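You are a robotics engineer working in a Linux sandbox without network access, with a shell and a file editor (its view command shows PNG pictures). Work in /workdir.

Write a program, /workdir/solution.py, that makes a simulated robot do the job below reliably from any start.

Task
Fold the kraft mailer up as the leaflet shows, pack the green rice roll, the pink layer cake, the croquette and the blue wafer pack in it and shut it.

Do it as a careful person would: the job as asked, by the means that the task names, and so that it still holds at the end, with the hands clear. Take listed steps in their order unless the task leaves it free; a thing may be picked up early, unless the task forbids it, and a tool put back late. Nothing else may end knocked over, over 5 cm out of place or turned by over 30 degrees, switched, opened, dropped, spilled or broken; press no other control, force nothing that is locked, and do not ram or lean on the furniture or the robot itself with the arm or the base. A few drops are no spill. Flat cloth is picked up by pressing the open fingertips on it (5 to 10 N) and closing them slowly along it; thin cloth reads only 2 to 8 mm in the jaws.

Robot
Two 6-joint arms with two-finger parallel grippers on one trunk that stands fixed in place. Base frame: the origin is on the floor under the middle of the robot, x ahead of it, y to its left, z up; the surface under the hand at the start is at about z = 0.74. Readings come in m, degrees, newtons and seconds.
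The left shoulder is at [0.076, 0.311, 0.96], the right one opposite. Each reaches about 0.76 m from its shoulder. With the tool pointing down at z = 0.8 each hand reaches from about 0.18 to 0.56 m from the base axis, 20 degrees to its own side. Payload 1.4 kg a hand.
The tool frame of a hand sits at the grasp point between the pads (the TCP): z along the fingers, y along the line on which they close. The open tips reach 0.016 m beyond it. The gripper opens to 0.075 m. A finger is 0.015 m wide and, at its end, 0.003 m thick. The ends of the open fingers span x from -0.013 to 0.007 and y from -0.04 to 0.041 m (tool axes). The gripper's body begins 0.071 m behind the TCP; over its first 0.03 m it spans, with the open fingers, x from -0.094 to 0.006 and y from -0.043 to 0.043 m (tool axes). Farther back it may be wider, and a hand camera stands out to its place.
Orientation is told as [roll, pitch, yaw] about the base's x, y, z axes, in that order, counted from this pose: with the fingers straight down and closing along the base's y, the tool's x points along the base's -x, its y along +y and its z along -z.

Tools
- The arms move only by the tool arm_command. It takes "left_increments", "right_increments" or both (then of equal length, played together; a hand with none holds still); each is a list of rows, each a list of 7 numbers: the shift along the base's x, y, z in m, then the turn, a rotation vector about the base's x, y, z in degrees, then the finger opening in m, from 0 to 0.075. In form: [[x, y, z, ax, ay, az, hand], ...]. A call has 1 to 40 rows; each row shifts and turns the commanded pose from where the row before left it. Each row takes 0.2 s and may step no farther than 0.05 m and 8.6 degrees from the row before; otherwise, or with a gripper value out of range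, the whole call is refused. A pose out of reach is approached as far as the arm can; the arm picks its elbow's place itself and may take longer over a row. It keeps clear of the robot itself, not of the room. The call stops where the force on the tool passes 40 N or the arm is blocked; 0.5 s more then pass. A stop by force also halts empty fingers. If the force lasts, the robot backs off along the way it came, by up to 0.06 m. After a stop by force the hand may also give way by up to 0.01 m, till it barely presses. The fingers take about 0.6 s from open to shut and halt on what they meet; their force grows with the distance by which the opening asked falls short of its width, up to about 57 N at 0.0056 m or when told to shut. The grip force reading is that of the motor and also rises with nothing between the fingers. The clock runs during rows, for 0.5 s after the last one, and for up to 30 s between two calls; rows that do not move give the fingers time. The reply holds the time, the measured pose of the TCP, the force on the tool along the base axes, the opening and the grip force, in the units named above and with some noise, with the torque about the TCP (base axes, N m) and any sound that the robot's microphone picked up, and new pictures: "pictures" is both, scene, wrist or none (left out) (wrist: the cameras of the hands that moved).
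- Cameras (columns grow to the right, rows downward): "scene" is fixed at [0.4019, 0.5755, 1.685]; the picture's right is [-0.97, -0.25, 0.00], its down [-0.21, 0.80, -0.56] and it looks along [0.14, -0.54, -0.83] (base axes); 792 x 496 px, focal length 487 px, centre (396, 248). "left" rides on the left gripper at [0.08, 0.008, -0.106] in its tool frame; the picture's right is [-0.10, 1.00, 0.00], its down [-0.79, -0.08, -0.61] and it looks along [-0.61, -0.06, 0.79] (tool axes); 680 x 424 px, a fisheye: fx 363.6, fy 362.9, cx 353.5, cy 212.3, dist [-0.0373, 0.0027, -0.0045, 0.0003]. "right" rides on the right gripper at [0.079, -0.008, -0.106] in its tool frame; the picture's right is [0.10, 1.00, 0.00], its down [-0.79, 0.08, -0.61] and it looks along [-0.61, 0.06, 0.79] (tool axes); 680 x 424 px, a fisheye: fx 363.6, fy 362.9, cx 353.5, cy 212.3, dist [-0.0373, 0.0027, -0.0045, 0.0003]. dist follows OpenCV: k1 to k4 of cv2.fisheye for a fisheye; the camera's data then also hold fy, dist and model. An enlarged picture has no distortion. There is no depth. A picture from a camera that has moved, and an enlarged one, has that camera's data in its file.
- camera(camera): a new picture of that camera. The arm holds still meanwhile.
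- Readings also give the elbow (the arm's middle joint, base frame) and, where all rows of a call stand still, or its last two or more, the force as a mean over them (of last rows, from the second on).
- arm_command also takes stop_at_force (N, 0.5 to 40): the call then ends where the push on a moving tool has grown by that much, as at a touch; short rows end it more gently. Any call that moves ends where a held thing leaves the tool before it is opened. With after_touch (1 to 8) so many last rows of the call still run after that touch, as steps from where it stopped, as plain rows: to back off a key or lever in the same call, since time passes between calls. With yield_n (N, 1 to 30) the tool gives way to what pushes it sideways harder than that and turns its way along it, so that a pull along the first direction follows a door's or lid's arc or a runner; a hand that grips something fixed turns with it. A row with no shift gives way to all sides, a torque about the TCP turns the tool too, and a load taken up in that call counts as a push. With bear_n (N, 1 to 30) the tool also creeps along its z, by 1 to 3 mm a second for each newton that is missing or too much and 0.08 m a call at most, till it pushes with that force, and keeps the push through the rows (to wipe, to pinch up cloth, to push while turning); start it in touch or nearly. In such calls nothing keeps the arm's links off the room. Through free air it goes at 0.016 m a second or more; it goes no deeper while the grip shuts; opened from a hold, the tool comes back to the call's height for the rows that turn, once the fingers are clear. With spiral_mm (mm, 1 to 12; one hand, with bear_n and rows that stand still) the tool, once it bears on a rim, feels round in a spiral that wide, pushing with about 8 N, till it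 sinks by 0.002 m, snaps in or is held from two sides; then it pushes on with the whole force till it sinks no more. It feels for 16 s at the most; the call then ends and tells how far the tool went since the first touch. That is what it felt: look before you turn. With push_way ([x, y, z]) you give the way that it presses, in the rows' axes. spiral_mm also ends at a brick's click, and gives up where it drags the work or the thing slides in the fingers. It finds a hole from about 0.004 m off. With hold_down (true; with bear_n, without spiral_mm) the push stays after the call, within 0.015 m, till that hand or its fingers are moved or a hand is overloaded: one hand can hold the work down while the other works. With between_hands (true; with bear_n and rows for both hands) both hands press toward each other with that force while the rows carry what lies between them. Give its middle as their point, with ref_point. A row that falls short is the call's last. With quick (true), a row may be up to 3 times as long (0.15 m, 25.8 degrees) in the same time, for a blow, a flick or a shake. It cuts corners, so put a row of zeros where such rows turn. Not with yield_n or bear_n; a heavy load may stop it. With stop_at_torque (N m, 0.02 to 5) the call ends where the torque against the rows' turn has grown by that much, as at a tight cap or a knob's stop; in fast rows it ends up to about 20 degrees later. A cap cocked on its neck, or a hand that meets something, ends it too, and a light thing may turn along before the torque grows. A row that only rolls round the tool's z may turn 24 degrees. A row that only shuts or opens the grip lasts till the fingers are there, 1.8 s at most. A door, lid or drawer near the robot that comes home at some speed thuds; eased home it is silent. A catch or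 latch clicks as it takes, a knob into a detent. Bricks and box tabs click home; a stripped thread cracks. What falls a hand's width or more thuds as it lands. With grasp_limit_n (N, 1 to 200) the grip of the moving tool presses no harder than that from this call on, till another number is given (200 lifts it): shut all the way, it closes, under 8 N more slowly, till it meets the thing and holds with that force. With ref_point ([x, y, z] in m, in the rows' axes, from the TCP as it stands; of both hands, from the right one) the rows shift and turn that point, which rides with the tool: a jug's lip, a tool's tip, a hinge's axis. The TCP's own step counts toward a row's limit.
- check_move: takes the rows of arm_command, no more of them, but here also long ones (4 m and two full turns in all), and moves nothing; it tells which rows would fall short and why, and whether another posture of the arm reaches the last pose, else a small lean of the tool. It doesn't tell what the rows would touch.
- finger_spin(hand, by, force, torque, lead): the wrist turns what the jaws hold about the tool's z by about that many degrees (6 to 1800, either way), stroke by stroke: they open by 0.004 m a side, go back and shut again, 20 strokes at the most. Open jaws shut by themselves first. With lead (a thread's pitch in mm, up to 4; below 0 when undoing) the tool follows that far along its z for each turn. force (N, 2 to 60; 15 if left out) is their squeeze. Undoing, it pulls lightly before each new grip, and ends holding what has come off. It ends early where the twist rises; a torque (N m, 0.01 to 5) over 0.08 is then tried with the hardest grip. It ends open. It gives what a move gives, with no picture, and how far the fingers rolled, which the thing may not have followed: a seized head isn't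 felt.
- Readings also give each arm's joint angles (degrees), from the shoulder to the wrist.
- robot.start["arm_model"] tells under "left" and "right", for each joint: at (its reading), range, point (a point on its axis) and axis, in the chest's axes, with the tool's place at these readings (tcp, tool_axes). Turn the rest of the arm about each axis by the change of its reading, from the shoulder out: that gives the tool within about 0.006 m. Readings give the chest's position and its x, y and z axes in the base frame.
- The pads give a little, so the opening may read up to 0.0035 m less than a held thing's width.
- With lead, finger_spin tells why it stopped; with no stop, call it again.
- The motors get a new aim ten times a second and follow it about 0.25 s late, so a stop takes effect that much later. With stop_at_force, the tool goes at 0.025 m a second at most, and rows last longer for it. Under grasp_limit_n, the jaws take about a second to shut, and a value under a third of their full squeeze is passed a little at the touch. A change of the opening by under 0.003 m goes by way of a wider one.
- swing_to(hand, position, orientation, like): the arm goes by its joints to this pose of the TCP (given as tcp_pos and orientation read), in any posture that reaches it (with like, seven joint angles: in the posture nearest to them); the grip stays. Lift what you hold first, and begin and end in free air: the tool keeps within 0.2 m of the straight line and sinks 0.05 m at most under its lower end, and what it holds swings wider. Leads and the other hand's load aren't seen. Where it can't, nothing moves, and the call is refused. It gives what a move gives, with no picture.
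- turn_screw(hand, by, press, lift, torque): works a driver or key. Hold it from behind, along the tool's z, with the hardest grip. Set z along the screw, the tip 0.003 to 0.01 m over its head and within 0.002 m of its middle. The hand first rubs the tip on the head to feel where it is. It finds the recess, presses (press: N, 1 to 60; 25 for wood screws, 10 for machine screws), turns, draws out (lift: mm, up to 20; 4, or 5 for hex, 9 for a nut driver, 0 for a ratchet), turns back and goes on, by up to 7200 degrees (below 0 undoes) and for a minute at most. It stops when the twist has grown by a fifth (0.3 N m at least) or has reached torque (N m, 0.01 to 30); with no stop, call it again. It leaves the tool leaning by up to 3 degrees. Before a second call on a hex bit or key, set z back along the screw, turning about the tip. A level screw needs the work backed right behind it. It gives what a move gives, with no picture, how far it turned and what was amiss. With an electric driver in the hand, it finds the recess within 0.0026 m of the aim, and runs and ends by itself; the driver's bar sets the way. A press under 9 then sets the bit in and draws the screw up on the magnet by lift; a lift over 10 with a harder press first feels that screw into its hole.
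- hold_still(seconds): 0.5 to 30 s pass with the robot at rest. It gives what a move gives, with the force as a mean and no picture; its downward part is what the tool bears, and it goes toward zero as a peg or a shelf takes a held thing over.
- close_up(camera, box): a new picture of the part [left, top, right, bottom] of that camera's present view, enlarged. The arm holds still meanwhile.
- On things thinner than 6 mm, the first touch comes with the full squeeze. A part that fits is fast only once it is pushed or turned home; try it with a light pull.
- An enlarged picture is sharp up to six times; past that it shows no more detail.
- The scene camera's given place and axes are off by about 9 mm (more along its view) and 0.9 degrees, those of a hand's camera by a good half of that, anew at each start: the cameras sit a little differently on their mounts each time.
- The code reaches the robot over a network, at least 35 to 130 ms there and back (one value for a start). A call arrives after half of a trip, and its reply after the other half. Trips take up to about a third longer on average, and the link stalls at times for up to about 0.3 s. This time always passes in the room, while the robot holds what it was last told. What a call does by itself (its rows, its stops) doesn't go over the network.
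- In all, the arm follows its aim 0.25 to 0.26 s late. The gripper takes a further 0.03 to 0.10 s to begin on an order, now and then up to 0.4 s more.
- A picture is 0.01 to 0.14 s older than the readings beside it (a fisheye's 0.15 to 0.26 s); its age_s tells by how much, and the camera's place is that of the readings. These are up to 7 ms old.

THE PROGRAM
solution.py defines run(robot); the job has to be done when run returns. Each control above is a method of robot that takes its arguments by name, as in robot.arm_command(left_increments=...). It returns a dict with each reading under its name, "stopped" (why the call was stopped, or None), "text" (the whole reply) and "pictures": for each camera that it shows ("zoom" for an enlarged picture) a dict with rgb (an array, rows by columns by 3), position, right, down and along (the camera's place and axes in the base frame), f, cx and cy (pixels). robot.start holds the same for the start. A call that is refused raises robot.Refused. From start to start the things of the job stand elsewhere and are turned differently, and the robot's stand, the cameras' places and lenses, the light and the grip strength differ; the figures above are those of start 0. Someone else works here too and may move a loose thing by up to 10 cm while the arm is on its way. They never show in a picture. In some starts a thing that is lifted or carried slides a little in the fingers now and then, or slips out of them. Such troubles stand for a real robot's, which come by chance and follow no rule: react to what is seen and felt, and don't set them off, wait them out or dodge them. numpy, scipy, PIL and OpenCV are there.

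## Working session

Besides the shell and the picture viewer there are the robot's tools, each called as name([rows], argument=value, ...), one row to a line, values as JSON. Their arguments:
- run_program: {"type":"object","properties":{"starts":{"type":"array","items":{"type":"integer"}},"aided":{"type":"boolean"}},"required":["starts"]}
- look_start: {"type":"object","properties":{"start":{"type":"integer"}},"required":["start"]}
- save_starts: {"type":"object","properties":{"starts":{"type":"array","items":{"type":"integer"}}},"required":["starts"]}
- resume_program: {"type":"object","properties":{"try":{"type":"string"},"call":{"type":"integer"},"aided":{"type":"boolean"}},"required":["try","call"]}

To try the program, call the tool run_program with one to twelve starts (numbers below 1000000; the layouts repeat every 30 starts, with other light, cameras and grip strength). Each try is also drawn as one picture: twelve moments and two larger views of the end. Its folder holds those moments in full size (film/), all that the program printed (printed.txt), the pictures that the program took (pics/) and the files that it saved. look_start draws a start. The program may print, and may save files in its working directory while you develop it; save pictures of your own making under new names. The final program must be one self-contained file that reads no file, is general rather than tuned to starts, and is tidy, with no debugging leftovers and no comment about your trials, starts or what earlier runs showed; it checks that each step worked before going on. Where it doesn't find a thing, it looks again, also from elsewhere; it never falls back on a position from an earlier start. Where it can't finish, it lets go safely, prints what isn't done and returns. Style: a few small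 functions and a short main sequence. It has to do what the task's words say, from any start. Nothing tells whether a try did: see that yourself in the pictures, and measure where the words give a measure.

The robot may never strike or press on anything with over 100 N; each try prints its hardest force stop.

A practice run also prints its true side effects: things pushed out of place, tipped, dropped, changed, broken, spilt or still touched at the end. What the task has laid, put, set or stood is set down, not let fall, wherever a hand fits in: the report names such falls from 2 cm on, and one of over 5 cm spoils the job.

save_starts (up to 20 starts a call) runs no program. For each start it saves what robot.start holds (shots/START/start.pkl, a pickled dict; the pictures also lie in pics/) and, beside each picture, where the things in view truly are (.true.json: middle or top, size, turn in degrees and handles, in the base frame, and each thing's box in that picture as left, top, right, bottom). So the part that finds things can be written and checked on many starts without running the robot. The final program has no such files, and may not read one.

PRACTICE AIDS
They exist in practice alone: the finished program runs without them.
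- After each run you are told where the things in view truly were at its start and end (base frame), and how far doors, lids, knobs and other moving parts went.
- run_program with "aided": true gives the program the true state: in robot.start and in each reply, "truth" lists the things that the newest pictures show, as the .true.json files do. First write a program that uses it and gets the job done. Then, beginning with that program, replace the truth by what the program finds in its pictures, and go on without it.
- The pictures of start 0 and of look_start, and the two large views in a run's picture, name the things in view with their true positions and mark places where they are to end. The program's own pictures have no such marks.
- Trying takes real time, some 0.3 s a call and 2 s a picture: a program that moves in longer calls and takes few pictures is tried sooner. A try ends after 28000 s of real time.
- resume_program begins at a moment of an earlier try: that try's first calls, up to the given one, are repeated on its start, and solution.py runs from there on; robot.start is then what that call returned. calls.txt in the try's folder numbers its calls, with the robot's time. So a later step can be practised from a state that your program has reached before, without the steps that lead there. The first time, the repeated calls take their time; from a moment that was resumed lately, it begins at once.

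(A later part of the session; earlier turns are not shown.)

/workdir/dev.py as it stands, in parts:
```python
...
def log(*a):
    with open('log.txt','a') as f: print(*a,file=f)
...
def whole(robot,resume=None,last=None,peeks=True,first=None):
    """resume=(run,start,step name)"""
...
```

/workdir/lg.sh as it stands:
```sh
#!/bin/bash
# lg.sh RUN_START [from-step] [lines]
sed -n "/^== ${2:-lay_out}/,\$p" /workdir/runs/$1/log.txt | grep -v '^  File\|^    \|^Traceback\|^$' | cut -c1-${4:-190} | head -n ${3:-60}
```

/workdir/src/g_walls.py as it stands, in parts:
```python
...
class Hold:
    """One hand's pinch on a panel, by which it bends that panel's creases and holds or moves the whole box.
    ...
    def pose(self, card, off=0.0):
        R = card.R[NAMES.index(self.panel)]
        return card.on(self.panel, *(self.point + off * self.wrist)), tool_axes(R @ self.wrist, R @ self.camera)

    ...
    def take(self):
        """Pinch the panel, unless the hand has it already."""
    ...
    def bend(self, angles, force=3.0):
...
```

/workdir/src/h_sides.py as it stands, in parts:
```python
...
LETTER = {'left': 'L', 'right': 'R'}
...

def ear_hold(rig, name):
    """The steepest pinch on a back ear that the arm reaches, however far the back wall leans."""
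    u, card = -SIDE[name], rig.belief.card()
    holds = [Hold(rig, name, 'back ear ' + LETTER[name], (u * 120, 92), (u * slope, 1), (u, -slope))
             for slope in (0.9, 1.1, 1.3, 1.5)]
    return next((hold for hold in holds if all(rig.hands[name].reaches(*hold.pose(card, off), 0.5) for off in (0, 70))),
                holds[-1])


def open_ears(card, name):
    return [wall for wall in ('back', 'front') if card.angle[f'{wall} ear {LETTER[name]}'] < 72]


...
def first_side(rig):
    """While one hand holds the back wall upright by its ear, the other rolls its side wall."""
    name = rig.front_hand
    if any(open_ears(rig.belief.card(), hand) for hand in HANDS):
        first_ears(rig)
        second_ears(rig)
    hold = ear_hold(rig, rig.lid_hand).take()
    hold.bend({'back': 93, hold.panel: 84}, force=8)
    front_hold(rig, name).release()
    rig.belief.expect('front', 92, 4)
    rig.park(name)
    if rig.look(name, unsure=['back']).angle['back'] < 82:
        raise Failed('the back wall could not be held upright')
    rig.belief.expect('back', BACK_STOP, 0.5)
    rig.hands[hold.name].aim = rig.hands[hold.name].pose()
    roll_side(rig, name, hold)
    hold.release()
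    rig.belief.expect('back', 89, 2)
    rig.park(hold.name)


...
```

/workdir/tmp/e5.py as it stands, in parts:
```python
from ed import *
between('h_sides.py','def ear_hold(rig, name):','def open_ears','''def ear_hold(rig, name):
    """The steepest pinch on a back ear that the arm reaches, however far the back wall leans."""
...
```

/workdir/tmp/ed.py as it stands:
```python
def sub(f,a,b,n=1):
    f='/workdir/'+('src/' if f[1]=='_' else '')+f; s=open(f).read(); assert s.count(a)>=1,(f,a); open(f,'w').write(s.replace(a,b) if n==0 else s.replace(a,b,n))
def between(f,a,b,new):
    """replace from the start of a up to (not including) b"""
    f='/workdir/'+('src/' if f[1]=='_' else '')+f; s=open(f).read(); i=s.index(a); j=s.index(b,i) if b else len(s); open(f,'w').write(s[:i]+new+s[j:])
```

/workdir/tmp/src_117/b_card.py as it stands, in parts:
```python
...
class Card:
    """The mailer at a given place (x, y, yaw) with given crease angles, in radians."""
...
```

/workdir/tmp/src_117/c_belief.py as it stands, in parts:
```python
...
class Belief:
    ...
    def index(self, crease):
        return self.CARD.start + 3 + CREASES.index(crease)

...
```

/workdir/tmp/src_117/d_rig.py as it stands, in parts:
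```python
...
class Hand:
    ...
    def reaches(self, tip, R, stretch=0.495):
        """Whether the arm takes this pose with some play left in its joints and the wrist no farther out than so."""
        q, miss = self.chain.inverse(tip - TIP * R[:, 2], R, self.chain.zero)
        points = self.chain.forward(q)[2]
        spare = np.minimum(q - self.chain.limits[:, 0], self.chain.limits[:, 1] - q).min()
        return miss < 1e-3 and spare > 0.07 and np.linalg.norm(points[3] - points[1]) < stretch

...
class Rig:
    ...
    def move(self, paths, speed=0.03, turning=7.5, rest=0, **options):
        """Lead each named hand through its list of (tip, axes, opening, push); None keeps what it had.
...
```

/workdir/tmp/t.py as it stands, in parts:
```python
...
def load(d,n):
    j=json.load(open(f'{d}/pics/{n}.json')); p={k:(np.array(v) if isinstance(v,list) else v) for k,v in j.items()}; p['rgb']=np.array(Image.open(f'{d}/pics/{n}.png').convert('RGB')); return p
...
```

run_program(starts=[124,134,138,139,140,135], aided=true)

```text
start 124: the program ran to its end; ended at 426 s after 224 calls; force stops 0; side effects: order box left side is still touched; order box left inner is still touched; picture: runs/121_start124/film.png
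truly, at the start (base frame, m): kraft mailer middle [0.509, -0.027, 0.741], turned 101.0 degrees; green rice roll middle [0.351, 0.265, 0.754], turned -37.0 degrees; kraft mailer inside top [0.505, -0.028, 0.742], turned 101.0 degrees; pink layer cake middle [0.403, 0.326, 0.754], turned -46.0 degrees; croquette middle [0.375, -0.527, 0.754], turned -72.0 degrees; blue wafer pack middle [0.45, -0.499, 0.753], turned -63.0 degrees; kraft mailer right lid wing middle [0.313, 0.043, 0.741], turned to 0.0 degrees (shut 90.0, open 0.0); kraft mailer right back ear middle [0.401, 0.069, 0.741], turned to 0.0 degrees (shut 90.0, open 0.0); kraft mailer lid middle [0.336, -0.061, 0.741], turned to 0.0 degrees (shut 90.0, open 0.0); kraft mailer right wall top middle [0.479, 0.126, 0.741], turned to 0.0 degrees (shut 90.0, open 0.0); kraft mailer right outer wall middle [0.485, 0.094, 0.741], turned to -0.0 degrees (shut 90.0, open 0.0); kraft mailer right inner wall middle [0.472, 0.159, 0.741], turned to 0.0 degrees (shut 90.0, open 0.0); kraft mailer back wall middle [0.422, -0.044, 0.741], turned to -0.0 degrees (shut 90.0, open 0.0); kraft mailer tuck flap middle [0.253, -0.078, 0.741], turned to -0.0 degrees (shut 90.0, open 0.0); kraft mailer left lid wing middle [0.355, -0.166, 0.741], turned to 0.0 degrees (shut 90.0, open 0.0); snack tray middle [0.377, 0.296, 0.745], turned -41.0 degrees
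truly, at the end (base frame, m): kraft mailer middle [0.41, -0.09, 0.741], turned -94.0 degrees; green rice roll middle [0.351, 0.265, 0.754], turned -37.0 degrees; kraft mailer inside top [0.414, -0.09, 0.742], turned -94.0 degrees; pink layer cake middle [0.403, 0.326, 0.754], turned -46.0 degrees; croquette middle [0.375, -0.527, 0.754], turned -72.0 degrees; blue wafer pack middle [0.45, -0.499, 0.753], turned -63.0 degrees; kraft mailer left outer wall middle [0.417, 0.002, 0.772], turned to 89.8 degrees (shut 90.0, open 0.0); kraft mailer left inner wall middle [0.416, -0.003, 0.772], turned to 86.8 degrees (shut 90.0, open 0.0); kraft mailer left front ear middle [0.384, 0.002, 0.771], turned to 89.5 degrees (shut 90.0, open 0.0); kraft mailer left wall top middle [0.416, -0.001, 0.803], turned to 93.7 degrees (shut 90.0, open 0.0); kraft mailer front wall middle [0.352, -0.086, 0.772], turned to 89.0 degrees (shut 90.0, open 0.0); kraft mailer left lid wing middle [0.47, 0.013, 0.861], turned to 1.0 degrees (shut 90.0, open 0.0); kraft mailer back wall middle [0.468, -0.094, 0.772], turned to 91.2 degrees (shut 90.0, open 0.0); kraft mailer lid middle [0.464, -0.094, 0.86], turned to 2.2 degrees (shut 90.0, open 0.0); kraft mailer right front ear middle [0.371, -0.178, 0.771], turned to 88.1 degrees (shut 90.0, open 0.0); kraft mailer right back ear middle [0.436, -0.182, 0.77], turned to 87.6 degrees (shut 90.0, open 0.0)
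truly, parts that move: kraft mailer right lid wing turns from 90 (shut) to 0 (open) degrees: 0 at the start, -0.3 to 1 on the way, -0.3 at the end; kraft mailer right back ear turns from 90 (shut) to 0 (open) degrees: 0 at the start, -8.5 to 172 on the way, 87.6 at the end; kraft mailer lid turns from 90 (shut) to 0 (open) degrees: 0 at the start, -2.9 to 5.3 on the way, 2.2 at the end; kraft mailer right wall top turns from 90 (shut) to 0 (open) degrees: 0 at the start, -0.1 to 0 on the way, 0 at the end; kraft mailer right outer wall turns from 90 (shut) to 0 (open) degrees: -0 at the start, -0 to 9.3 on the way, 0.6 at the end; kraft mailer right inner wall turns from 90 (shut) to 0 (open) degrees: 0 at the start, 0 to 0 on the way, -0 at the end; kraft mailer back wall turns from 90 (shut) to 0 (open) degrees: -0 at the start, -0 to 142.2 on the way, 91.2 at the end; kraft mailer tuck flap turns from 90 (shut) to 0 (open) degrees: -0 at the start, -1.1 to 1.7 on the way, -1.1 at the end
DONE

start 134: the program ran to its end; ended at 610 s after 325 calls; force stops 1, the hardest at 40 N; side effects: order box is still touched; order box right side is still touched; order box right inner is still touched; picture: runs/121_start134/film.png
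truly, at the start (base frame, m): kraft mailer middle [0.347, 0.019, 0.741], turned 47.0 degrees; green rice roll middle [0.268, 0.458, 0.754], turned -104.0 degrees; kraft mailer inside top [0.344, 0.022, 0.742], turned 47.0 degrees; pink layer cake middle [0.344, 0.434, 0.754], turned -113.0 degrees; croquette middle [0.411, -0.361, 0.754], turned -83.0 degrees; blue wafer pack middle [0.49, -0.347, 0.753], turned -74.0 degrees; kraft mailer left front ear middle [0.333, -0.124, 0.741], turned to -0.0 degrees (shut 90.0, open 0.0); kraft mailer left outer wall middle [0.263, -0.071, 0.741], turned to -0.0 degrees (shut 90.0, open 0.0); kraft mailer left wall top middle [0.241, -0.095, 0.741], turned to 0.0 degrees (shut 90.0, open 0.0); kraft mailer left inner wall middle [0.218, -0.119, 0.741], turned to 0.0 degrees (shut 90.0, open 0.0); snack tray middle [0.306, 0.446, 0.745], turned -108.0 degrees; kraft mailer front wall middle [0.412, -0.041, 0.741], turned to 0.0 degrees (shut 90.0, open 0.0); kraft mailer left back ear middle [0.205, -0.005, 0.741], turned to 0.0 degrees (shut 90.0, open 0.0); kraft mailer back wall middle [0.282, 0.08, 0.741], turned to -0.0 degrees (shut 90.0, open 0.0); kraft mailer right front ear middle [0.49, 0.044, 0.741], turned to -0.0 degrees (shut 90.0, open 0.0); kraft mailer right outer wall middle [0.431, 0.109, 0.741], turned to -0.0 degrees (shut 90.0, open 0.0)
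truly, at the end (base frame, m): kraft mailer middle [0.4, 0.002, 0.743], turned -97.0 degrees; green rice roll middle [0.268, 0.458, 0.754], turned -104.0 degrees; kraft mailer inside top [0.404, 0.002, 0.744], turned -97.0 degrees; croquette middle [0.411, -0.361, 0.754], turned -83.0 degrees; blue wafer pack middle [0.49, -0.347, 0.753], turned -74.0 degrees; kraft mailer right front ear middle [0.358, -0.083, 0.773], turned to 89.6 degrees (shut 90.0, open 0.0); kraft mailer right outer wall middle [0.389, -0.089, 0.775], turned to 90.0 degrees (shut 90.0, open 0.0); kraft mailer right inner wall middle [0.39, -0.084, 0.775], turned to 90.4 degrees (shut 90.0, open 0.0); kraft mailer right wall top middle [0.39, -0.086, 0.806], turned to 90.2 degrees (shut 90.0, open 0.0); kraft mailer right back ear middle [0.421, -0.09, 0.772], turned to 89.6 degrees (shut 90.0, open 0.0); kraft mailer front wall middle [0.343, 0.009, 0.774], turned to 90.6 degrees (shut 90.0, open 0.0); kraft mailer back wall middle [0.457, -0.004, 0.773], turned to 91.0 degrees (shut 90.0, open 0.0); kraft mailer right lid wing middle [0.443, -0.109, 0.863], turned to 0.5 degrees (shut 90.0, open 0.0); kraft mailer lid middle [0.457, -0.003, 0.861], turned to 0.3 degrees (shut 90.0, open 0.0); kraft mailer left front ear middle [0.379, 0.094, 0.771], turned to 91.5 degrees (shut 90.0, open 0.0); kraft mailer left back ear middle [0.442, 0.086, 0.77], turned to 92.1 degrees (shut 90.0, open 0.0)
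truly, parts that move: kraft mailer left front ear turns from 90 (shut) to 0 (open) degrees: -0 at the start, -77 to 170.2 on the way, 91.5 at the end; kraft mailer left outer wall turns from 90 (shut) to 0 (open) degrees: -0 at the start, -0 to 8.9 on the way, 0.6 at the end; kraft mailer left wall top turns from 90 (shut) to 0 (open) degrees: 0 at the start, 0 to 0.1 on the way, 0.1 at the end; kraft mailer left inner wall turns from 90 (shut) to 0 (open) degrees: 0 at the start, -0.1 to 0 on the way, 0 at the end; kraft mailer front wall turns from 90 (shut) to 0 (open) degrees: 0 at the start, 0 to 164.6 on the way, 90.6 at the end; kraft mailer left back ear turns from 90 (shut) to 0 (open) degrees: 0 at the start, -12.6 to 172 on the way, 92.1 at the end; kraft mailer back wall turns from 90 (shut) to 0 (open) degrees: -0 at the start, -0.9 to 144.2 on the way, 91 at the end; kraft mailer right front ear turns from 90 (shut) to 0 (open) degrees: -0 at the start, -80.9 to 168.2 on the way, 89.6 at the end
DONE

start 138: the program ran to its end; ended at 365 s after 204 calls; force stops 0; side effects: order box right side is still touched; order box right inner is still touched; picture: runs/121_start138/film.png
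truly, at the start (base frame, m): kraft mailer middle [0.355, 0.057, 0.741], turned -51.0 degrees; green rice roll middle [0.422, 0.463, 0.754], turned -168.0 degrees; kraft mailer inside top [0.359, 0.059, 0.742], turned -51.0 degrees; pink layer cake middle [0.433, 0.384, 0.754], turned -177.0 degrees; croquette middle [0.289, -0.334, 0.754], turned -71.0 degrees; blue wafer pack middle [0.364, -0.304, 0.753], turned -62.0 degrees; kraft mailer right front ear middle [0.361, -0.088, 0.741], turned to -0.0 degrees (shut 90.0, open 0.0); kraft mailer front wall middle [0.287, 0.001, 0.741], turned to 0.0 degrees (shut 90.0, open 0.0); kraft mailer right outer wall middle [0.433, -0.038, 0.741], turned to -0.0 degrees (shut 90.0, open 0.0); kraft mailer left outer wall middle [0.278, 0.152, 0.741], turned to -0.0 degrees (shut 90.0, open 0.0); kraft mailer right wall top middle [0.454, -0.064, 0.741], turned to 0.0 degrees (shut 90.0, open 0.0); kraft mailer left wall top middle [0.257, 0.178, 0.741], turned to 0.0 degrees (shut 90.0, open 0.0); kraft mailer left back ear middle [0.35, 0.201, 0.741], turned to 0.0 degrees (shut 90.0, open 0.0); kraft mailer left inner wall middle [0.236, 0.203, 0.741], turned to 0.0 degrees (shut 90.0, open 0.0); kraft mailer right inner wall middle [0.475, -0.09, 0.741], turned to 0.0 degrees (shut 90.0, open 0.0); kraft mailer left front ear middle [0.215, 0.091, 0.741], turned to -0.0 degrees (shut 90.0, open 0.0)
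truly, at the end (base frame, m): kraft mailer middle [0.422, 0.043, 0.741], turned -91.0 degrees; green rice roll middle [0.422, 0.463, 0.754], turned -168.0 degrees; kraft mailer inside top [0.426, 0.043, 0.742], turned -91.0 degrees; pink layer cake middle [0.433, 0.384, 0.754], turned -177.0 degrees; kraft mailer right outer wall middle [0.421, -0.049, 0.772], turned to 90.0 degrees (shut 90.0, open 0.0); kraft mailer right inner wall middle [0.421, -0.044, 0.772], turned to 89.5 degrees (shut 90.0, open 0.0); kraft mailer right front ear middle [0.389, -0.046, 0.77], turned to 89.6 degrees (shut 90.0, open 0.0); kraft mailer right wall top middle [0.421, -0.046, 0.803], turned to 91.0 degrees (shut 90.0, open 0.0); kraft mailer right back ear middle [0.452, -0.047, 0.77], turned to 89.6 degrees (shut 90.0, open 0.0); kraft mailer front wall middle [0.364, 0.044, 0.772], turned to 90.6 degrees (shut 90.0, open 0.0); kraft mailer back wall middle [0.479, 0.042, 0.772], turned to 91.2 degrees (shut 90.0, open 0.0); kraft mailer right lid wing middle [0.474, -0.065, 0.861], turned to 1.3 degrees (shut 90.0, open 0.0); kraft mailer lid middle [0.476, 0.042, 0.86], turned to 1.2 degrees (shut 90.0, open 0.0); kraft mailer left front ear middle [0.391, 0.131, 0.77], turned to 94.1 degrees (shut 90.0, open 0.0); kraft mailer left back ear middle [0.454, 0.132, 0.77], turned to 89.1 degrees (shut 90.0, open 0.0); kraft mailer left lid wing middle [0.477, 0.149, 0.862], turned to -0.6 degrees (shut 90.0, open 0.0)
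truly, parts that move: kraft mailer right front ear turns from 90 (shut) to 0 (open) degrees: -0 at the start, -81.3 to 168.4 on the way, 89.6 at the end; kraft mailer front wall turns from 90 (shut) to 0 (open) degrees: 0 at the start, 0 to 164.8 on the way, 90.6 at the end; kraft mailer right outer wall turns from 90 (shut) to 0 (open) degrees: -0 at the start, -0 to 90.5 on the way, 90 at the end; kraft mailer left outer wall turns from 90 (shut) to 0 (open) degrees: -0 at the start, -0 to 8.8 on the way, 0.2 at the end; kraft mailer right wall top turns from 90 (shut) to 0 (open) degrees: 0 at the start, -1 to 98.3 on the way, 91 at the end; kraft mailer left wall top turns from 90 (shut) to 0 (open) degrees: 0 at the start, -0.1 to 0 on the way, 0 at the end; kraft mailer left back ear turns from 90 (shut) to 0 (open) degrees: 0 at the start, -10 to 172 on the way, 89.1 at the end; kraft mailer left inner wall turns from 90 (shut) to 0 (open) degrees: 0 at the start, 0 to 0 on the way, 0 at the end
DONE

start 139: the program ran to its end; ended at 446 s after 245 calls; force stops 1, the hardest at 40 N; side effects: order box left side is still touched; order box left inner is still touched; picture: runs/121_start139/film.png
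truly, at the start (base frame, m): kraft mailer middle [0.396, -0.081, 0.741], turned -86.0 degrees; green rice roll middle [0.576, 0.345, 0.754], turned 115.0 degrees; kraft mailer inside top [0.4, -0.081, 0.742], turned -86.0 degrees; pink layer cake middle [0.502, 0.317, 0.754], turned 106.0 degrees; croquette middle [0.551, -0.355, 0.754], turned 136.0 degrees; blue wafer pack middle [0.498, -0.414, 0.753], turned 145.0 degrees; snack tray middle [0.539, 0.331, 0.745], turned 111.0 degrees; snack tray middle [0.524, -0.385, 0.745], turned 139.0 degrees; kraft mailer right inner wall middle [0.411, -0.27, 0.741], turned to 0.0 degrees (shut 90.0, open 0.0); guava juice bottle middle [0.4, 0.84, 0.794], turned -115.0 degrees; kraft mailer right wall top middle [0.408, -0.237, 0.741], turned to 0.0 degrees (shut 90.0, open 0.0); kraft mailer right front ear middle [0.318, -0.203, 0.741], turned to -0.0 degrees (shut 90.0, open 0.0); kraft mailer right outer wall middle [0.406, -0.204, 0.741], turned to -0.0 degrees (shut 90.0, open 0.0); kraft mailer left inner wall middle [0.382, 0.107, 0.741], turned to 0.0 degrees (shut 90.0, open 0.0)
truly, at the end (base frame, m): kraft mailer middle [0.396, -0.033, 0.742], turned -88.0 degrees; green rice roll middle [0.577, 0.345, 0.754], turned 115.0 degrees; kraft mailer inside top [0.4, -0.033, 0.743], turned -88.0 degrees; pink layer cake middle [0.502, 0.316, 0.754], turned 106.0 degrees; croquette middle [0.551, -0.355, 0.754], turned 136.0 degrees; blue wafer pack middle [0.498, -0.414, 0.753], turned 145.0 degrees; kraft mailer left front ear middle [0.362, 0.055, 0.771], turned to 89.6 degrees (shut 90.0, open 0.0); kraft mailer left outer wall middle [0.393, 0.058, 0.773], turned to 90.0 degrees (shut 90.0, open 0.0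); kraft mailer left inner wall middle [0.393, 0.054, 0.774], turned to 91.4 degrees (shut 90.0, open 0.0); kraft mailer left wall top middle [0.394, 0.056, 0.804], turned to 89.1 degrees (shut 90.0, open 0.0); kraft mailer front wall middle [0.339, -0.035, 0.773], turned to 90.9 degrees (shut 90.0, open 0.0); kraft mailer back wall middle [0.453, -0.032, 0.773], turned to 91.2 degrees (shut 90.0, open 0.0); kraft mailer left lid wing middle [0.448, 0.075, 0.862], turned to 1.4 degrees (shut 90.0, open 0.0); kraft mailer lid middle [0.452, -0.032, 0.86], turned to 0.2 degrees (shut 90.0, open 0.0); kraft mailer right front ear middle [0.367, -0.122, 0.77], turned to 93.8 degrees (shut 90.0, open 0.0); kraft mailer right back ear middle [0.43, -0.123, 0.77], turned to 87.2 degrees (shut 90.0, open 0.0)
truly, parts that move: kraft mailer right inner wall turns from 90 (shut) to 0 (open) degrees: 0 at the start, 0 to 0.2 on the way, 0.2 at the end; kraft mailer right wall top turns from 90 (shut) to 0 (open) degrees: 0 at the start, 0 to 0.2 on the way, 0.2 at the end; kraft mailer right front ear turns from 90 (shut) to 0 (open) degrees: -0 at the start, -74.5 to 168.9 on the way, 93.8 at the end; kraft mailer right outer wall turns from 90 (shut) to 0 (open) degrees: -0 at the start, -0 to 9.5 on the way, 0.5 at the end; kraft mailer left inner wall turns from 90 (shut) to 0 (open) degrees: 0 at the start, 0 to 108.1 on the way, 91.4 at the end; kraft mailer right back ear turns from 90 (shut) to 0 (open) degrees: 0 at the start, -13.7 to 172 on the way, 87.2 at the end; kraft mailer front wall turns from 90 (shut) to 0 (open) degrees: 0 at the start, 0 to 164.5 on the way, 90.9 at the end; kraft mailer left wall top turns from 90 (shut) to 0 (open) degrees: 0 at the start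, 0 to 89.1 on the way, 89.1 at the end
DONE

start 140: the program ran to its end; ended at 384 s after 208 calls; force stops 0; side effects: order box left side is still touched; order box left inner is still touched; picture: runs/121_start140/film.png
truly, at the start (base frame, m): kraft mailer middle [0.558, -0.081, 0.741], turned 134.0 degrees; green rice roll middle [0.528, 0.333, 0.754], turned 151.0 degrees; kraft mailer inside top [0.555, -0.084, 0.742], turned 134.0 degrees; pink layer cake middle [0.484, 0.266, 0.754], turned 142.0 degrees; croquette middle [0.556, -0.425, 0.754], turned 146.0 degrees; blue wafer pack middle [0.515, -0.494, 0.753], turned 155.0 degrees; kraft mailer tuck flap middle [0.369, -0.262, 0.741], turned to -0.0 degrees (shut 90.0, open 0.0); kraft mailer lid middle [0.43, -0.204, 0.741], turned to 0.0 degrees (shut 90.0, open 0.0); kraft mailer right lid wing middle [0.355, -0.127, 0.741], turned to 0.0 degrees (shut 90.0, open 0.0); kraft mailer back wall middle [0.493, -0.143, 0.741], turned to -0.0 degrees (shut 90.0, open 0.0); kraft mailer left lid wing middle [0.503, -0.282, 0.741], turned to 0.0 degrees (shut 90.0, open 0.0); kraft mailer right back ear middle [0.415, -0.059, 0.741], turned to 0.0 degrees (shut 90.0, open 0.0); kraft mailer left back ear middle [0.574, -0.225, 0.741], turned to 0.0 degrees (shut 90.0, open 0.0); kraft mailer right outer wall middle [0.473, 0.008, 0.741], turned to -0.0 degrees (shut 90.0, open 0.0); kraft mailer right wall top middle [0.45, 0.032, 0.741], turned to 0.0 degrees (shut 90.0, open 0.0); snack tray middle [0.506, 0.3, 0.745], turned 147.0 degrees
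truly, at the end (base frame, m): kraft mailer middle [0.401, -0.088, 0.742], turned -93.0 degrees; green rice roll middle [0.528, 0.333, 0.754], turned 151.0 degrees; kraft mailer inside top [0.405, -0.088, 0.743], turned -93.0 degrees; pink layer cake middle [0.484, 0.266, 0.754], turned 142.0 degrees; croquette middle [0.556, -0.425, 0.754], turned 146.0 degrees; blue wafer pack middle [0.515, -0.494, 0.753], turned 155.0 degrees; kraft mailer left outer wall middle [0.407, 0.004, 0.773], turned to 90.0 degrees (shut 90.0, open 0.0); kraft mailer left inner wall middle [0.407, -0.001, 0.773], turned to 87.3 degrees (shut 90.0, open 0.0); kraft mailer left front ear middle [0.375, 0.004, 0.771], turned to 89.6 degrees (shut 90.0, open 0.0); kraft mailer left wall top middle [0.407, 0.001, 0.804], turned to 93.2 degrees (shut 90.0, open 0.0); kraft mailer front wall middle [0.344, -0.084, 0.773], turned to 90.8 degrees (shut 90.0, open 0.0); kraft mailer back wall middle [0.459, -0.091, 0.772], turned to 91.0 degrees (shut 90.0, open 0.0); kraft mailer left lid wing middle [0.464, 0.016, 0.861], turned to 1.2 degrees (shut 90.0, open 0.0); kraft mailer lid middle [0.458, -0.091, 0.86], turned to 0.2 degrees (shut 90.0, open 0.0); kraft mailer right front ear middle [0.365, -0.173, 0.771], turned to 93.9 degrees (shut 90.0, open 0.0); kraft mailer right back ear middle [0.428, -0.18, 0.77], turned to 87.6 degrees (shut 90.0, open 0.0)
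truly, parts that move: kraft mailer tuck flap turns from 90 (shut) to 0 (open) degrees: -0 at the start, -0 to 1.3 on the way, 0.9 at the end; kraft mailer lid turns from 90 (shut) to 0 (open) degrees: 0 at the start, -8.7 to 5.2 on the way, 0.2 at the end; kraft mailer right lid wing turns from 90 (shut) to 0 (open) degrees: 0 at the start, 0 to 0.6 on the way, 0.4 at the end; kraft mailer back wall turns from 90 (shut) to 0 (open) degrees: -0 at the start, -1 to 145.6 on the way, 91 at the end; kraft mailer left lid wing turns from 90 (shut) to 0 (open) degrees: 0 at the start, 0 to 1.2 on the way, 1.2 at the end; kraft mailer right back ear turns from 90 (shut) to 0 (open) degrees: 0 at the start, -16.9 to 172 on the way, 87.6 at the end; kraft mailer left back ear turns from 90 (shut) to 0 (open) degrees: 0 at the start, -16.9 to 171.9 on the way, 89.6 at the end; kraft mailer right outer wall turns from 90 (shut) to 0 (open) degrees: -0 at the start, -0.2 to 9.2 on the way, 0.6 at the end
DONE

start 135: the program ran to its end; ended at 577 s after 318 calls; force stops 0; side effects: none; picture: runs/121_start135/film.png
truly, at the start (base frame, m): kraft mailer middle [0.432, 0.083, 0.741], turned -72.0 degrees; green rice roll middle [0.443, 0.393, 0.754], turned -84.0 degrees; kraft mailer inside top [0.436, 0.085, 0.742], turned -72.0 degrees; pink layer cake middle [0.523, 0.396, 0.754], turned -93.0 degrees; croquette middle [0.41, -0.343, 0.754], turned 159.0 degrees; blue wafer pack middle [0.385, -0.419, 0.753], turned 168.0 degrees; kraft mailer right front ear middle [0.384, -0.053, 0.741], turned to -0.0 degrees (shut 90.0, open 0.0); kraft mailer right wall top middle [0.48, -0.065, 0.741], turned to 0.0 degrees (shut 90.0, open 0.0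); kraft mailer right inner wall middle [0.49, -0.096, 0.741], turned to 0.0 degrees (shut 90.0, open 0.0); kraft mailer right outer wall middle [0.47, -0.033, 0.741], turned to -0.0 degrees (shut 90.0, open 0.0); kraft mailer front wall middle [0.348, 0.056, 0.741], turned to 0.0 degrees (shut 90.0, open 0.0); kraft mailer right back ear middle [0.551, 0.001, 0.741], turned to 0.0 degrees (shut 90.0, open 0.0); snack tray middle [0.398, -0.381, 0.745], turned 162.0 degrees; snack tray middle [0.483, 0.395, 0.745], turned -88.0 degrees; kraft mailer left front ear middle [0.313, 0.166, 0.741], turned to -0.0 degrees (shut 90.0, open 0.0); kraft mailer left inner wall middle [0.374, 0.263, 0.741], turned to 0.0 degrees (shut 90.0, open 0.0)
truly, at the end (base frame, m): kraft mailer middle [0.407, 0.083, 0.778], turned -99.0 degrees; green rice roll middle [0.443, 0.393, 0.754], turned -84.0 degrees; pink layer cake middle [0.523, 0.396, 0.754], turned -93.0 degrees; croquette middle [0.41, -0.343, 0.754], turned 159.0 degrees; blue wafer pack middle [0.385, -0.419, 0.753], turned 168.0 degrees; kraft mailer right wall top middle [0.419, -0.051, 0.817], turned to 24.2 degrees (shut 90.0, open 0.0); kraft mailer left inner wall middle [0.436, 0.27, 0.779], turned to 0.1 degrees (shut 90.0, open 0.0); kraft mailer left front ear middle [0.415, 0.172, 0.821], turned to 92.2 degrees (shut 90.0, open 0.0); kraft mailer left wall top middle [0.431, 0.238, 0.778], turned to 0.2 degrees (shut 90.0, open 0.0); kraft mailer right inner wall middle [0.435, -0.028, 0.831], turned to 72.0 degrees (shut 90.0, open 0.0); kraft mailer left outer wall middle [0.426, 0.205, 0.778], turned to 0.5 degrees (shut 90.0, open 0.0); kraft mailer right front ear middle [0.388, -0.004, 0.821],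 turned to 89.8 degrees (shut 90.0, open 0.0); kraft mailer right outer wall middle [0.406, -0.029, 0.797], turned to 51.3 degrees (shut 90.0, open 0.0); snack tray middle [0.483, 0.395, 0.745], turned -88.0 degrees; kraft mailer front wall middle [0.383, 0.087, 0.838], turned to 90.5 degrees (shut 90.0, open 0.0); kraft mailer right back ear middle [0.463, -0.017, 0.77], turned to 87.0 degrees (shut 90.0, open 0.0)
truly, parts that move: kraft mailer right front ear turns from 90 (shut) to 0 (open) degrees: -0 at the start, -79.5 to 169 on the way, 89.8 at the end; kraft mailer right wall top turns from 90 (shut) to 0 (open) degrees: 0 at the start, 0 to 75.5 on the way, 24.2 at the end; kraft mailer right inner wall turns from 90 (shut) to 0 (open) degrees: 0 at the start, 0 to 129 on the way, 72 at the end; kraft mailer right outer wall turns from 90 (shut) to 0 (open) degrees: -0 at the start, -0 to 90.5 on the way, 51.3 at the end; kraft mailer front wall turns from 90 (shut) to 0 (open) degrees: 0 at the start, 0 to 164.1 on the way, 90.5 at the end; kraft mailer right back ear turns from 90 (shut) to 0 (open) degrees: 0 at the start, -9.2 to 172 on the way, 87 at the end; kraft mailer left front ear turns from 90 (shut) to 0 (open) degrees: -0 at the start, -79.5 to 167.9 on the way, 92.2 at the end; kraft mailer left inner wall turns from 90 (shut) to 0 (open) degrees: 0 at the start, -0.2 to 0.3 on the way, 0.1 at the end
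FAILED first_side the left hand cannot reach where it is needed
```

```bash
cd /workdir; for r in runs/121_*; do echo $r; sed -n '/^== crease_front/,/^== raise_front/p;/^== first_side/,$p' $r/log.txt | cut -c1-140; done
```

```text
runs/121_start124
== crease_front 58
64 l112 0.93 E(375,-16,-179) T-E(-1,-5,1)
table felt 7.5
scoop 0 at -8 1
74 l109 1.00 E(378,-20,-179) T-E(-4,-1,1)
table felt 5.0
scoop 1 at -2 0
84 l105 1.00 E(379,-21,-179) T-E(-5,-1,1) front 42/42
== raise_back 86
90 l139 r122 0.98 E(380,-22,-179) T-E(-6,0,1)
101 l76 r72 1.00 E(380,-19,-180) T-E(-4,-0,1) front 30/28 back 6/4 lid 5/6
  ! 102  the left forearm leant on something, up to 7 N
  ! 103  the left forearm leant on something, up to 6 N
110 l40 r105 1.00 E(380,-18,-180) T-E(-4,-1,1) back 83/80
== turn_round 110
114 l97 0.95 E(381,-19,-180) T-E(-5,0,1)
take left front [ 0.8  1.  -0.6]
122 r122 0.90 E(425,-94,-114) T-E(-2,1,1) front 77/78 back 76/81
129 l156 r129 0.98 E(446,-93,-115) T-E(-2,0,0)
== raise_front 129
== first_side 195
198 r110 1.00 E(418,-88,-98) T-E(-4,2,0) beR 101/89
take right back ear R [ 1.  -2.4  1.3]
205 l137 1.00 E(416,-86,-99) T-E(-2,-0,2) back 92/93 lid 2/4 beR 84/84
216 l119 1.00 E(414,-89,-95) T-E(-3,0,1) feL 94/86 oL 88/88 tL 85/87 iL 10/11 beR 88/84
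  ! 221  heard: click, click
push 19 2
== end 224
runs/121_start134
== crease_front 159
165 r198 0.99 E(391,-86,7) T-E(-5,1,-0)
table felt -2.4
scoop 0 at -2 0
175 r105 0.98 E(391,-87,7) T-E(-5,2,-0) front 40/40
== raise_back 177
181 l130 r146 0.98 E(393,-87,7) T-E(-7,2,-0)
192 l63 r43 0.78 E(392,-91,7) T-E(-5,2,-0) front 29/29 back 5/5 lid 5/7
201 l152 r42 1.00 E(394,-91,7) T-E(-7,2,-0) back 84/83 lid 0/0
== turn_round 201
205 r106 0.56 E(394,-91,7) T-E(-7,2,-0)
take right front [ 2.5 -2.5 -0.8]
213 l152 1.00 E(435,5,-75) T-E(-9,-1,0) front 77/76 back 79/80
220 l174 r176 1.00 E(435,1,-75) T-E(-6,0,1)
== raise_front 220
== first_side 286
289 l108 1.00 E(421,-3,-90) T-E(-7,2,-0) beL 101/90
take left back ear L [ 3.8 -1.6  5.2]
296 r166 0.99 E(415,-7,-91) T-E(-3,6,-0) tilt1 back 92/93 beL 85/84
307 r144 1.00 E(414,2,-97) T-E(-7,3,0) beL 93/84 oR 89/89 tR 90/87 iR 11/11
push 19 0
push 24 0
  ! 323 stopped in row 7 (right hand): the force on the tool passed its limit at 40 N (the reading heard: click, click
push 28 2
== end 325
runs/121_start135
== crease_front 58
64 r130 0.99 E(381,-75,-3) T-E(-0,-0,-0)
table felt -4.4
scoop -1 at -10 1
74 r108 0.99 E(376,-73,-3) T-E(5,-2,0) front 39/39
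== raise_back 76
80 l137 r145 0.90 E(376,-72,-3) T-E(5,-3,0)
91 l69 r89 0.99 E(374,-77,-3) T-E(8,0,0) front 28/28 back 6/5 lid 5/6
100 l91 r34 1.00 E(375,-77,-3) T-E(7,-1,0) back 83/83
== turn_round 100
104 r143 0.58 E(375,-77,-3) T-E(7,-1,0)
take right front [-0.3 -1.5 -0.9]
112 l173 0.99 E(438,1,-75) T-E(6,-1,0) front 78/78 back 78/78
119 l196 r210 0.99 E(443,2,-75) T-E(7,-0,1)
== raise_front 119
== first_side 185
  MISS 185 left 0.018 [24. 74. 15. 88. 90. 22.]
188 l132 1.00 E(429,2,-93) T-E(4,3,1) back 35/34 beL 101/91
  MISS 188 left 0.037 [24. 77. 15. 88. 90. 21.]
take left back ear L [ 8.9  0.7 13.9]
  MISS 189 left 0.011 [24. 81. 15. 85. 90. 21.]
195 r126 0.98 E(422,-0,-90) T-E(5,7,-1) tilt4 back 84/93 beL 82/84
206 r78 0.98 E(413,7,-94) T-E(7,5,1) tilt2 oR 90/90 tR 74/87 iR 20/11
push 19 0
push 24 0
push 28 0
push 30 0
push 30 0
238 r107 s72 0.79 E(409,39,-93) T-E(5,4,0) back 50/86 feR 90/91 iR 64/48
RETRY first_side the tabs of the right wall did not click home
248 l258 r138 s129 0.80>0.92 JUMP {'back': -33} E(408,40,-93) T-E(6,3,0) beR 87/101 oR 51/52 tR 38/38
251 l154 0.97 E(408,40,-94) T-E(6,3,1) lid 2/1
take left back ear L [-0.2  0.   4.6]
257 r95 0.99 E(405,40,-92) T-E(7,3,1) back 92/90 beR 89/100
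265 r99 0.97 E(400,51,-98) T-E(7,1,0) beL 90/84 beR 90/100 oR 85/88 tR 37/87 iR 64/11 wR -3/1
  ! 266 stopped in row 7 (right hand): the held thing left the tool; the commanded pose is now the 
push 19 0
push 24 0
push 28 0
push 30 0
push 30 0
298 r60 s34 0.54>0.63 JUMP {'y': 29, 'outer R': 37, 'top R': 42, 'inner R': 32} E(394,82,-97) T-E(3,0,-1) tilt15 back 46/91 oR 52/88 iR 72/9
RETRY first_side the tabs of the right wall did not click home
308 l79 r9 s9 0.29>0.63 JUMP {'x': 8, 'y': -15, 'yaw': -7, 'back': -104, 'outer L': 49, 'top L': 38, 'inner L': 47} E(418,71,-99) T-E(-11,12
  MISS 308 left 0.060 [ 10.  57.  39.  88.  87. -47.]
RETRY first_side the left hand cannot reach where it is needed
318 l129 r59 s14 0.66 E(417,70,-99) T-E(-10,13,0) tilt40 front 90/82 oL 0/50 tL 0/38 iL 0/48 beR 87/101 oR 51/88 tR 24/90 iR 72/90
FAILED the left hand cannot reach where it is needed
runs/121_start138
== crease_front 48
54 r184 0.95 E(379,-82,4) T-E(3,2,0)
table felt -1.0
scoop -1 at -3 0
64 r104 0.98 E(375,-83,4) T-E(8,3,0) front 41/41
== raise_back 66
70 l139 r147 0.93 E(377,-83,4) T-E(6,3,0)
81 l61 r96 0.99 E(374,-87,4) T-E(8,4,1) front 28/27 back 6/6 lid 6/6
90 l79 r38 0.99 E(375,-86,4) T-E(7,3,1) back 84/84
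== turn_round 90
94 r117 0.78 E(375,-87,4) T-E(7,4,1)
take right front [-0.6  0.8 -1.8]
102 l136 0.99 E(434,39,-72) T-E(6,4,0) front 77/78 back 78/79
109 l150 r200 0.99 E(443,35,-71) T-E(6,5,1)
== raise_front 109
== first_side 175
178 l89 0.97 E(424,33,-88) T-E(6,5,1) back 48/48 beL 101/90 beR 101/91
take left back ear L [ 1.3 -0.2  2.1]
185 r168 0.99 E(423,30,-89) T-E(6,8,1) tilt1 back 92/92 lid 2/3 beL 85/84 beR 101/91
196 r97 0.98 E(418,34,-91) T-E(6,7,-0) beL 89/84 beR 101/91 oR 90/90 tR 71/87 iR 26/11
  ! 201  heard: click, click
push 19 2
== end 204
runs/121_start139
== crease_front 64
70 l172 0.96 E(375,64,-175) T-E(-3,1,-1)
table felt -10.0
scoop 0 at -2 0
80 l106 0.92 E(371,67,-175) T-E(2,-3,-1) front 41/39
== raise_back 82
86 l155 r126 0.93 E(374,67,-175) T-E(-1,-3,-1)
97 l50 r69 0.90 E(373,73,-175) T-E(0,-6,-1) front 28/28 back 6/5 lid 6/7
106 l51 r86 0.99 E(373,74,-175) T-E(-0,-6,-1) back 85/85 lid 0/2
== turn_round 106
110 l105 0.97 E(373,73,-175) T-E(0,-5,-1)
take left front [ 2.2  3.8 -3.1]
118 r127 0.95 E(432,-15,-107) T-E(1,-7,-1) front 78/79 back 80/82
125 l197 r171 0.99 E(439,-17,-107) T-E(1,-7,-2)
== raise_front 125
== first_side 215
218 r121 0.98 E(406,-21,-91) T-E(-4,-7,-2) beR 101/89
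take right back ear R [ 4.4 -2.1  2.7]
225 l146 0.99 E(402,-18,-91) T-E(-0,-11,-2) tilt1 back 92/93 beR 83/84
236 l154 0.98 E(398,-25,-87) T-E(-2,-8,-1) feL 94/87 oL 89/90 tL 77/87 iL 19/11 beR 87/84
  ! 237 stopped in row 7 (left hand): the held thing left the tool; the commanded pose is now the  
  ! 242  heard: click, click
push 19 2
== end 245
runs/121_start140
== crease_front 49
55 l132 0.94 E(401,11,173) T-E(-2,-1,-1)
table felt -9.3
scoop 14 at -9 1
scoop 0 at -9 0
68 l102 1.00 E(395,12,173) T-E(4,-2,-1) front 38/37
== raise_back 70
74 l147 r126 0.96 E(399,11,173) T-E(-0,-1,-1)
85 l61 r80 0.87>0.93 JUMP {'y': 7} E(400,17,173) T-E(-0,-4,-1) front 28/26 back 6/5 lid 5/7
94 l82 r134 1.00 E(400,19,173) T-E(0,-6,-1) back 85/83 lid -0/4 beL -5/-3 beR -5/-5
== turn_round 94
98 l116 0.60 E(400,18,174) T-E(-0,-5,-2)
take left front [ 0.7 -1.9  0.4]
106 r196 0.99 E(430,-77,247) T-E(-3,-6,-1) front 78/78 back 78/78
113 l206 r220 0.99 E(447,-83,247) T-E(-1,-7,-2)
== raise_front 113
== first_side 179
182 r122 0.99 E(416,-76,264) T-E(-4,-7,-2) beR 101/88
take right back ear R [0.7 0.9 0.9]
189 l148 0.99 E(414,-73,264) T-E(-3,-10,-2) tilt1 back 92/93 beR 84/84
200 l98 1.00 E(408,-79,268) T-E(-3,-9,-1) oL 88/88 tL 82/87 iL 11/11 beR 88/84
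  ! 205  heard: click, click
push 19 2
== end 208
```

```bash
cd /workdir; ./lg.sh 121_start135 raise_back 40 150 | sed -n '9,40p'; ./lg.sh 118_start135 raise_front 30 150
```

```text
119 l196 r210 0.99 E(443,2,-75) T-E(7,-0,1)
== raise_front 119
122 l120 0.98 E(443,2,-75) T-E(7,-0,1) front 48/48
take left front [-0.9  0.7  2.1]
128 r216 0.99 E(426,2,-90) T-E(8,-1,1) front 89/90
140 l224 r222 0.99 E(433,4,-93) T-E(7,-0,1) feL -45/-44 feR -45/-44
== first_ears 140
143 l141 0.99 E(432,4,-93) T-E(8,0,1) front 97/98
take left front [1.9 0.3 1.8]
148 r200 0.99 E(431,6,-92) T-E(8,-1,0) front 90/91
154 r158 0.99 E(430,6,-92) T-E(7,2,1) beR 101/89
160 r140 1.00 E(429,7,-92) T-E(8,1,0) feR 94/89 beR 101/88
165 l241 r237 0.99 E(431,7,-92) T-E(6,1,0)
== second_ears 165
168 r198 0.99 E(429,7,-92) T-E(8,1,0) back 58/58 beR 101/89
take right front [2.1 2.8 3.4]
173 l206 0.99 E(427,6,-92) T-E(6,2,0) beR 101/89
179 l183 0.86>0.97 JUMP {'back': -23, 'back ear R': 9} E(426,3,-93) T-E(6,1,-0) beL 102/90
185 l166 1.00 E(426,3,-92) T-E(7,1,0) feL 94/89 beL 101/90
== first_side 185
  MISS 185 left 0.018 [24. 74. 15. 88. 90. 22.]
188 l132 1.00 E(429,2,-93) T-E(4,3,1) back 35/34 beL 101/91
  MISS 188 left 0.037 [24. 77. 15. 88. 90. 21.]
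take left back ear L [ 8.9  0.7 13.9]
  MISS 189 left 0.011 [24. 81. 15. 85. 90. 21.]
195 r126 0.98 E(422,-0,-90) T-E(5,7,-1) tilt4 back 84/93 beL 82/84
206 r78 0.98 E(413,7,-94) T-E(7,5,1) tilt2 oR 90/90 tR 74/87 iR 20/11
push 19 0
push 24 0
push 28 0
push 30 0
push 30 0
== raise_front 150
153 l123 0.98 E(437,1,-74) T-E(7,-2,0) front 49/49
take left front [-2.9  0.5  1.8]
159 r206 0.99 E(427,4,-90) T-E(7,-2,1) front 88/89
171 l218 r210 0.99 E(430,5,-92) T-E(7,-2,1) feL -45/-45 feR -45/-45
== first_ears 171
174 l142 0.99 E(429,5,-92) T-E(8,-2,1) front 98/98
take left front [ 1.3 -0.8  1.5]
179 r190 0.99 E(428,7,-91) T-E(8,-3,-0) front 90/91
185 r163 0.99 E(427,6,-90) T-E(7,1,0) beR 101/89
191 r138 0.99 E(426,7,-91) T-E(8,0,1) feR 95/89 beR 101/88
196 l240 r225 0.99 E(429,7,-91) T-E(5,-0,1)
== second_ears 196
199 r179 0.99 E(427,7,-91) T-E(7,-0,1) back 60/60 lid 3/3 beR 101/89
take right front [ 1.2  1.5 -0.2]
204 l198 0.99 E(427,6,-91) T-E(6,1,-0) beR 101/89
210 l180 0.90>0.97 JUMP {'back': -18, 'back ear R': 8} E(426,4,-92) T-E(5,-0,-0) beL 102/90
216 l172 1.00 E(426,4,-91) T-E(6,1,-0) feL 94/89 beL 101/90
== first_side 216
219 l131 0.99 E(427,5,-91) T-E(5,-0,0) back 41/40 beL 101/90
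take left back ear L [-1.  -0.2  2. ]
226 r151 0.99 E(426,1,-92) T-E(6,3,1) tilt2 back 92/93 beL 90/90
235 r98 0.99 E(423,6,-93) T-E(6,1,-1) oR 87/87 tR 80/87 iR 13/11
push 19 0
  ! 245  heard: click, click
push 24 2
== second_side 248
250 l144 0.99 E(419,9,-93) T-E(8,-0,0) feR 90/91 beR 90/101 tR 88/90 iR 92/90
259 l75 0.97 E(422,-9,-95) T-E(10,-0,-0) beL 93/90 oL 81/87 tL 86/87 iL 19/11 beR 90/101 oR 90/91
  ! 260 stopped in row 7 (left hand): the held thing left the tool; the commanded pose is now the  
```

```bash
cd /workdir && cat > tmp/t_ear.py <<'E'
import sys; sys.path.insert(0,'/workdir')
from dev import *
import dev,__main__
rig,n,tr=pickle.load(open('/workdir/runs/121_start135/ck/first_side.pkl','rb'))
b=rig.belief; print(b.card().origin,b.card().yaw,b.card().angle)
for name,y,yaw in (('left',0.003,-92),('left',-0.03,-95),('left',0.065,-85),('right',-0.09,-98),('right',0.0,-88)):
  for back in (25,30,35,40,50,60):
    out=[]
    for x in (0.43,0.42,0.41,0.40,0.39,0.38):
        s=b.x.copy(); s[b.CARD][:3]=x,y,np.radians(yaw); s[b.index('back')]=np.radians(back)
        for L in 'LR': s[b.index('back ear '+L)]=np.radians(100)
        card=Card(s[b.CARD]); u=-SIDE[name]
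        ok=[slope for slope in (0.9,1.1,1.3,1.5,1.8,2.2,2.6) if all(rig.hands[name].reaches(*Hold(rig,name,'back ear '+LETTER[name],(u*120,92),(u*slope,1),(u,-slope)).pose(card,off),0.5) for off in (0,70))]
        out.append(ok[0] if ok else '-')
    print(name,y,'back',back,out)
E
python tmp/t_ear.py; grep -h "^[0-9]* [lr][0-9]* .* back [2-6][0-9]/" runs/1[012]*/log.txt | grep -o "back [2-6][0-9]/" | sort | uniq -c | head -20
```

```text
[0.4 0.  0.7] -92.38940379746671 {'front': np.float64(90.68903273833594), 'back': np.float64(34.67873500911161), 'lid': np.float64(3.1921043024591027), 'tuck': np.float64(-0.557367923642484), 'front ear L': np.float64(88.89151060068103), 'back ear L': np.float64(89.95346590460485), 'outer L': np.float64(1.0829037592470114), 'top L': np.float64(-2.0299350196482764), 'inner L': np.float64(-0.2866540260794272), 'wing L': np.float64(0.45422771431787257), 'front ear R': np.float64(91.44703923887292), 'back ear R': np.float64(98.84168695677215), 'outer R': np.float64(1.837849542568152), 'top R': np.float64(-1.6105589001621312), 'inner R': np.float64(0.36545933832254185), 'wing R': np.float64(1.1882719156615897)}
left 0.003 back 25 ['-', '-', '-', '-', '-', '-']
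left 0.003 back 30 ['-', '-', 2.6, 2.6, 2.2, 2.2]
left 0.003 back 35 [2.6, 2.2, 2.2, 2.2, 1.8, 1.8]
left 0.003 back 40 [1.8, 1.8, 1.8, 1.5, 1.5, 1.3]
left 0.003 back 50 [1.3, 1.1, 1.1, 1.1, 0.9, 0.9]
left 0.003 back 60 [0.9, 0.9, 0.9, 0.9, 0.9, 0.9]
left -0.03 back 25 ['-', '-', '-', '-', '-', '-']
left -0.03 back 30 ['-', '-', '-', '-', '-', 2.6]
left -0.03 back 35 ['-', '-', 2.6, 2.6, 2.2, 2.2]
left -0.03 back 40 [2.2, 2.2, 2.2, 1.8, 1.8, 1.5]
left -0.03 back 50 [1.5, 1.3, 1.3, 1.1, 1.1, 1.1]
left -0.03 back 60 [0.9, 0.9, 0.9, 0.9, 0.9, 0.9]
left 0.065 back 25 ['-', 2.6, 2.6, 2.2, 2.2, 2.2]
left 0.065 back 30 [2.2, 2.2, 1.8, 1.8, 1.8, 1.5]
left 0.065 back 35 [1.8, 1.8, 1.5, 1.5, 1.3, 1.3]
left 0.065 back 40 [1.5, 1.3, 1.3, 1.1, 1.1, 1.1]
left 0.065 back 50 [0.9, 0.9, 0.9, 0.9, 0.9, 0.9]
left 0.065 back 60 [0.9, 0.9, 0.9, 0.9, 0.9, 0.9]
right -0.09 back 25 [2.6, 2.6, 2.2, 2.2, 1.8, 1.8]
right -0.09 back 30 [2.2, 1.8, 1.8, 1.8, 1.5, 1.5]
right -0.09 back 35 [1.5, 1.5, 1.3, 1.3, 1.3, 1.1]
right -0.09 back 40 [1.3, 1.3, 1.1, 1.1, 1.1, 0.9]
right -0.09 back 50 [0.9, 0.9, 0.9, 0.9, 0.9, 0.9]
right -0.09 back 60 [0.9, 0.9, 0.9, 0.9, 0.9, 0.9]
right 0.0 back 25 ['-', '-', '-', '-', '-', '-']
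right 0.0 back 30 ['-', '-', '-', 2.6, 2.2, 2.2]
right 0.0 back 35 [2.6, 2.2, 2.2, 2.2, 1.8, 1.8]
right 0.0 back 40 [1.8, 1.8, 1.8, 1.5, 1.5, 1.3]
right 0.0 back 50 [1.3, 1.1, 1.1, 1.1, 0.9, 0.9]
right 0.0 back 60 [0.9, 0.9, 0.9, 0.9, 0.9, 0.9]
      1 back 35/
      1 back 38/
      2 back 41/
      1 back 44/
      2 back 46/
      2 back 47/
      1 back 48/
      2 back 49/
      2 back 50/
      1 back 51/
      1 back 52/
      1 back 57/
      2 back 58/
      3 back 59/
      7 back 60/
      8 back 61/
      3 back 62/
      2 back 63/
      1 back 64/
      1 back 65/
```

```bash
cd /workdir/tmp && python - <<'E'
from ed import *
between('h_sides.py',"def ear_hold(rig, name):","def open_ears",'''def ear_hold(rig, name, slant):
    u, (along, up) = -SIDE[name], np.cos(np.radians([slant, 90 - slant]))
    return Hold(rig, name, 'back ear ' + LETTER[name], (u * 120, 92), (u * along, up), (u * up, -along))


def raise_by_ear(rig, name):
    """Pinch a back ear as steeply as the arm reaches, however far the back wall leans, and stand that wall up."""
    card, hand = rig.belief.card(), rig.hands[name]
    slant = next((slant for slant in range(48, 5, -5)
                  if all(hand.reaches(*ear_hold(rig, name, slant).pose(card, off), 0.5) for off in (0, 70))), 8)
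    hold = ear_hold(rig, name, slant).take()
    log('slant', slant)  #D
    if slant < 38:
        hold.bend({'back': 70})
        rig.move({name: [(None, ear_hold(rig, name, 38).pose(rig.belief.card())[1], None)]}, turning=4)
    hold.bend({'back': 93, hold.panel: 84}, force=8)
    return hold


''')
sub('h_sides.py',"""    hold = ear_hold(rig, rig.lid_hand).take()
    hold.bend({'back': 93, hold.panel: 84}, force=8)
""","""    hold = raise_by_ear(rig, rig.lid_hand)
""")
E
cd .. && cat > solution.py <<'E'
import sys; sys.path.insert(0,'/workdir')
from dev import *
def run(robot): whole(robot,(121,135,'first_side'),'second_side',peeks=True)
E
python -c "import dev"
```

```text
(no output)
```

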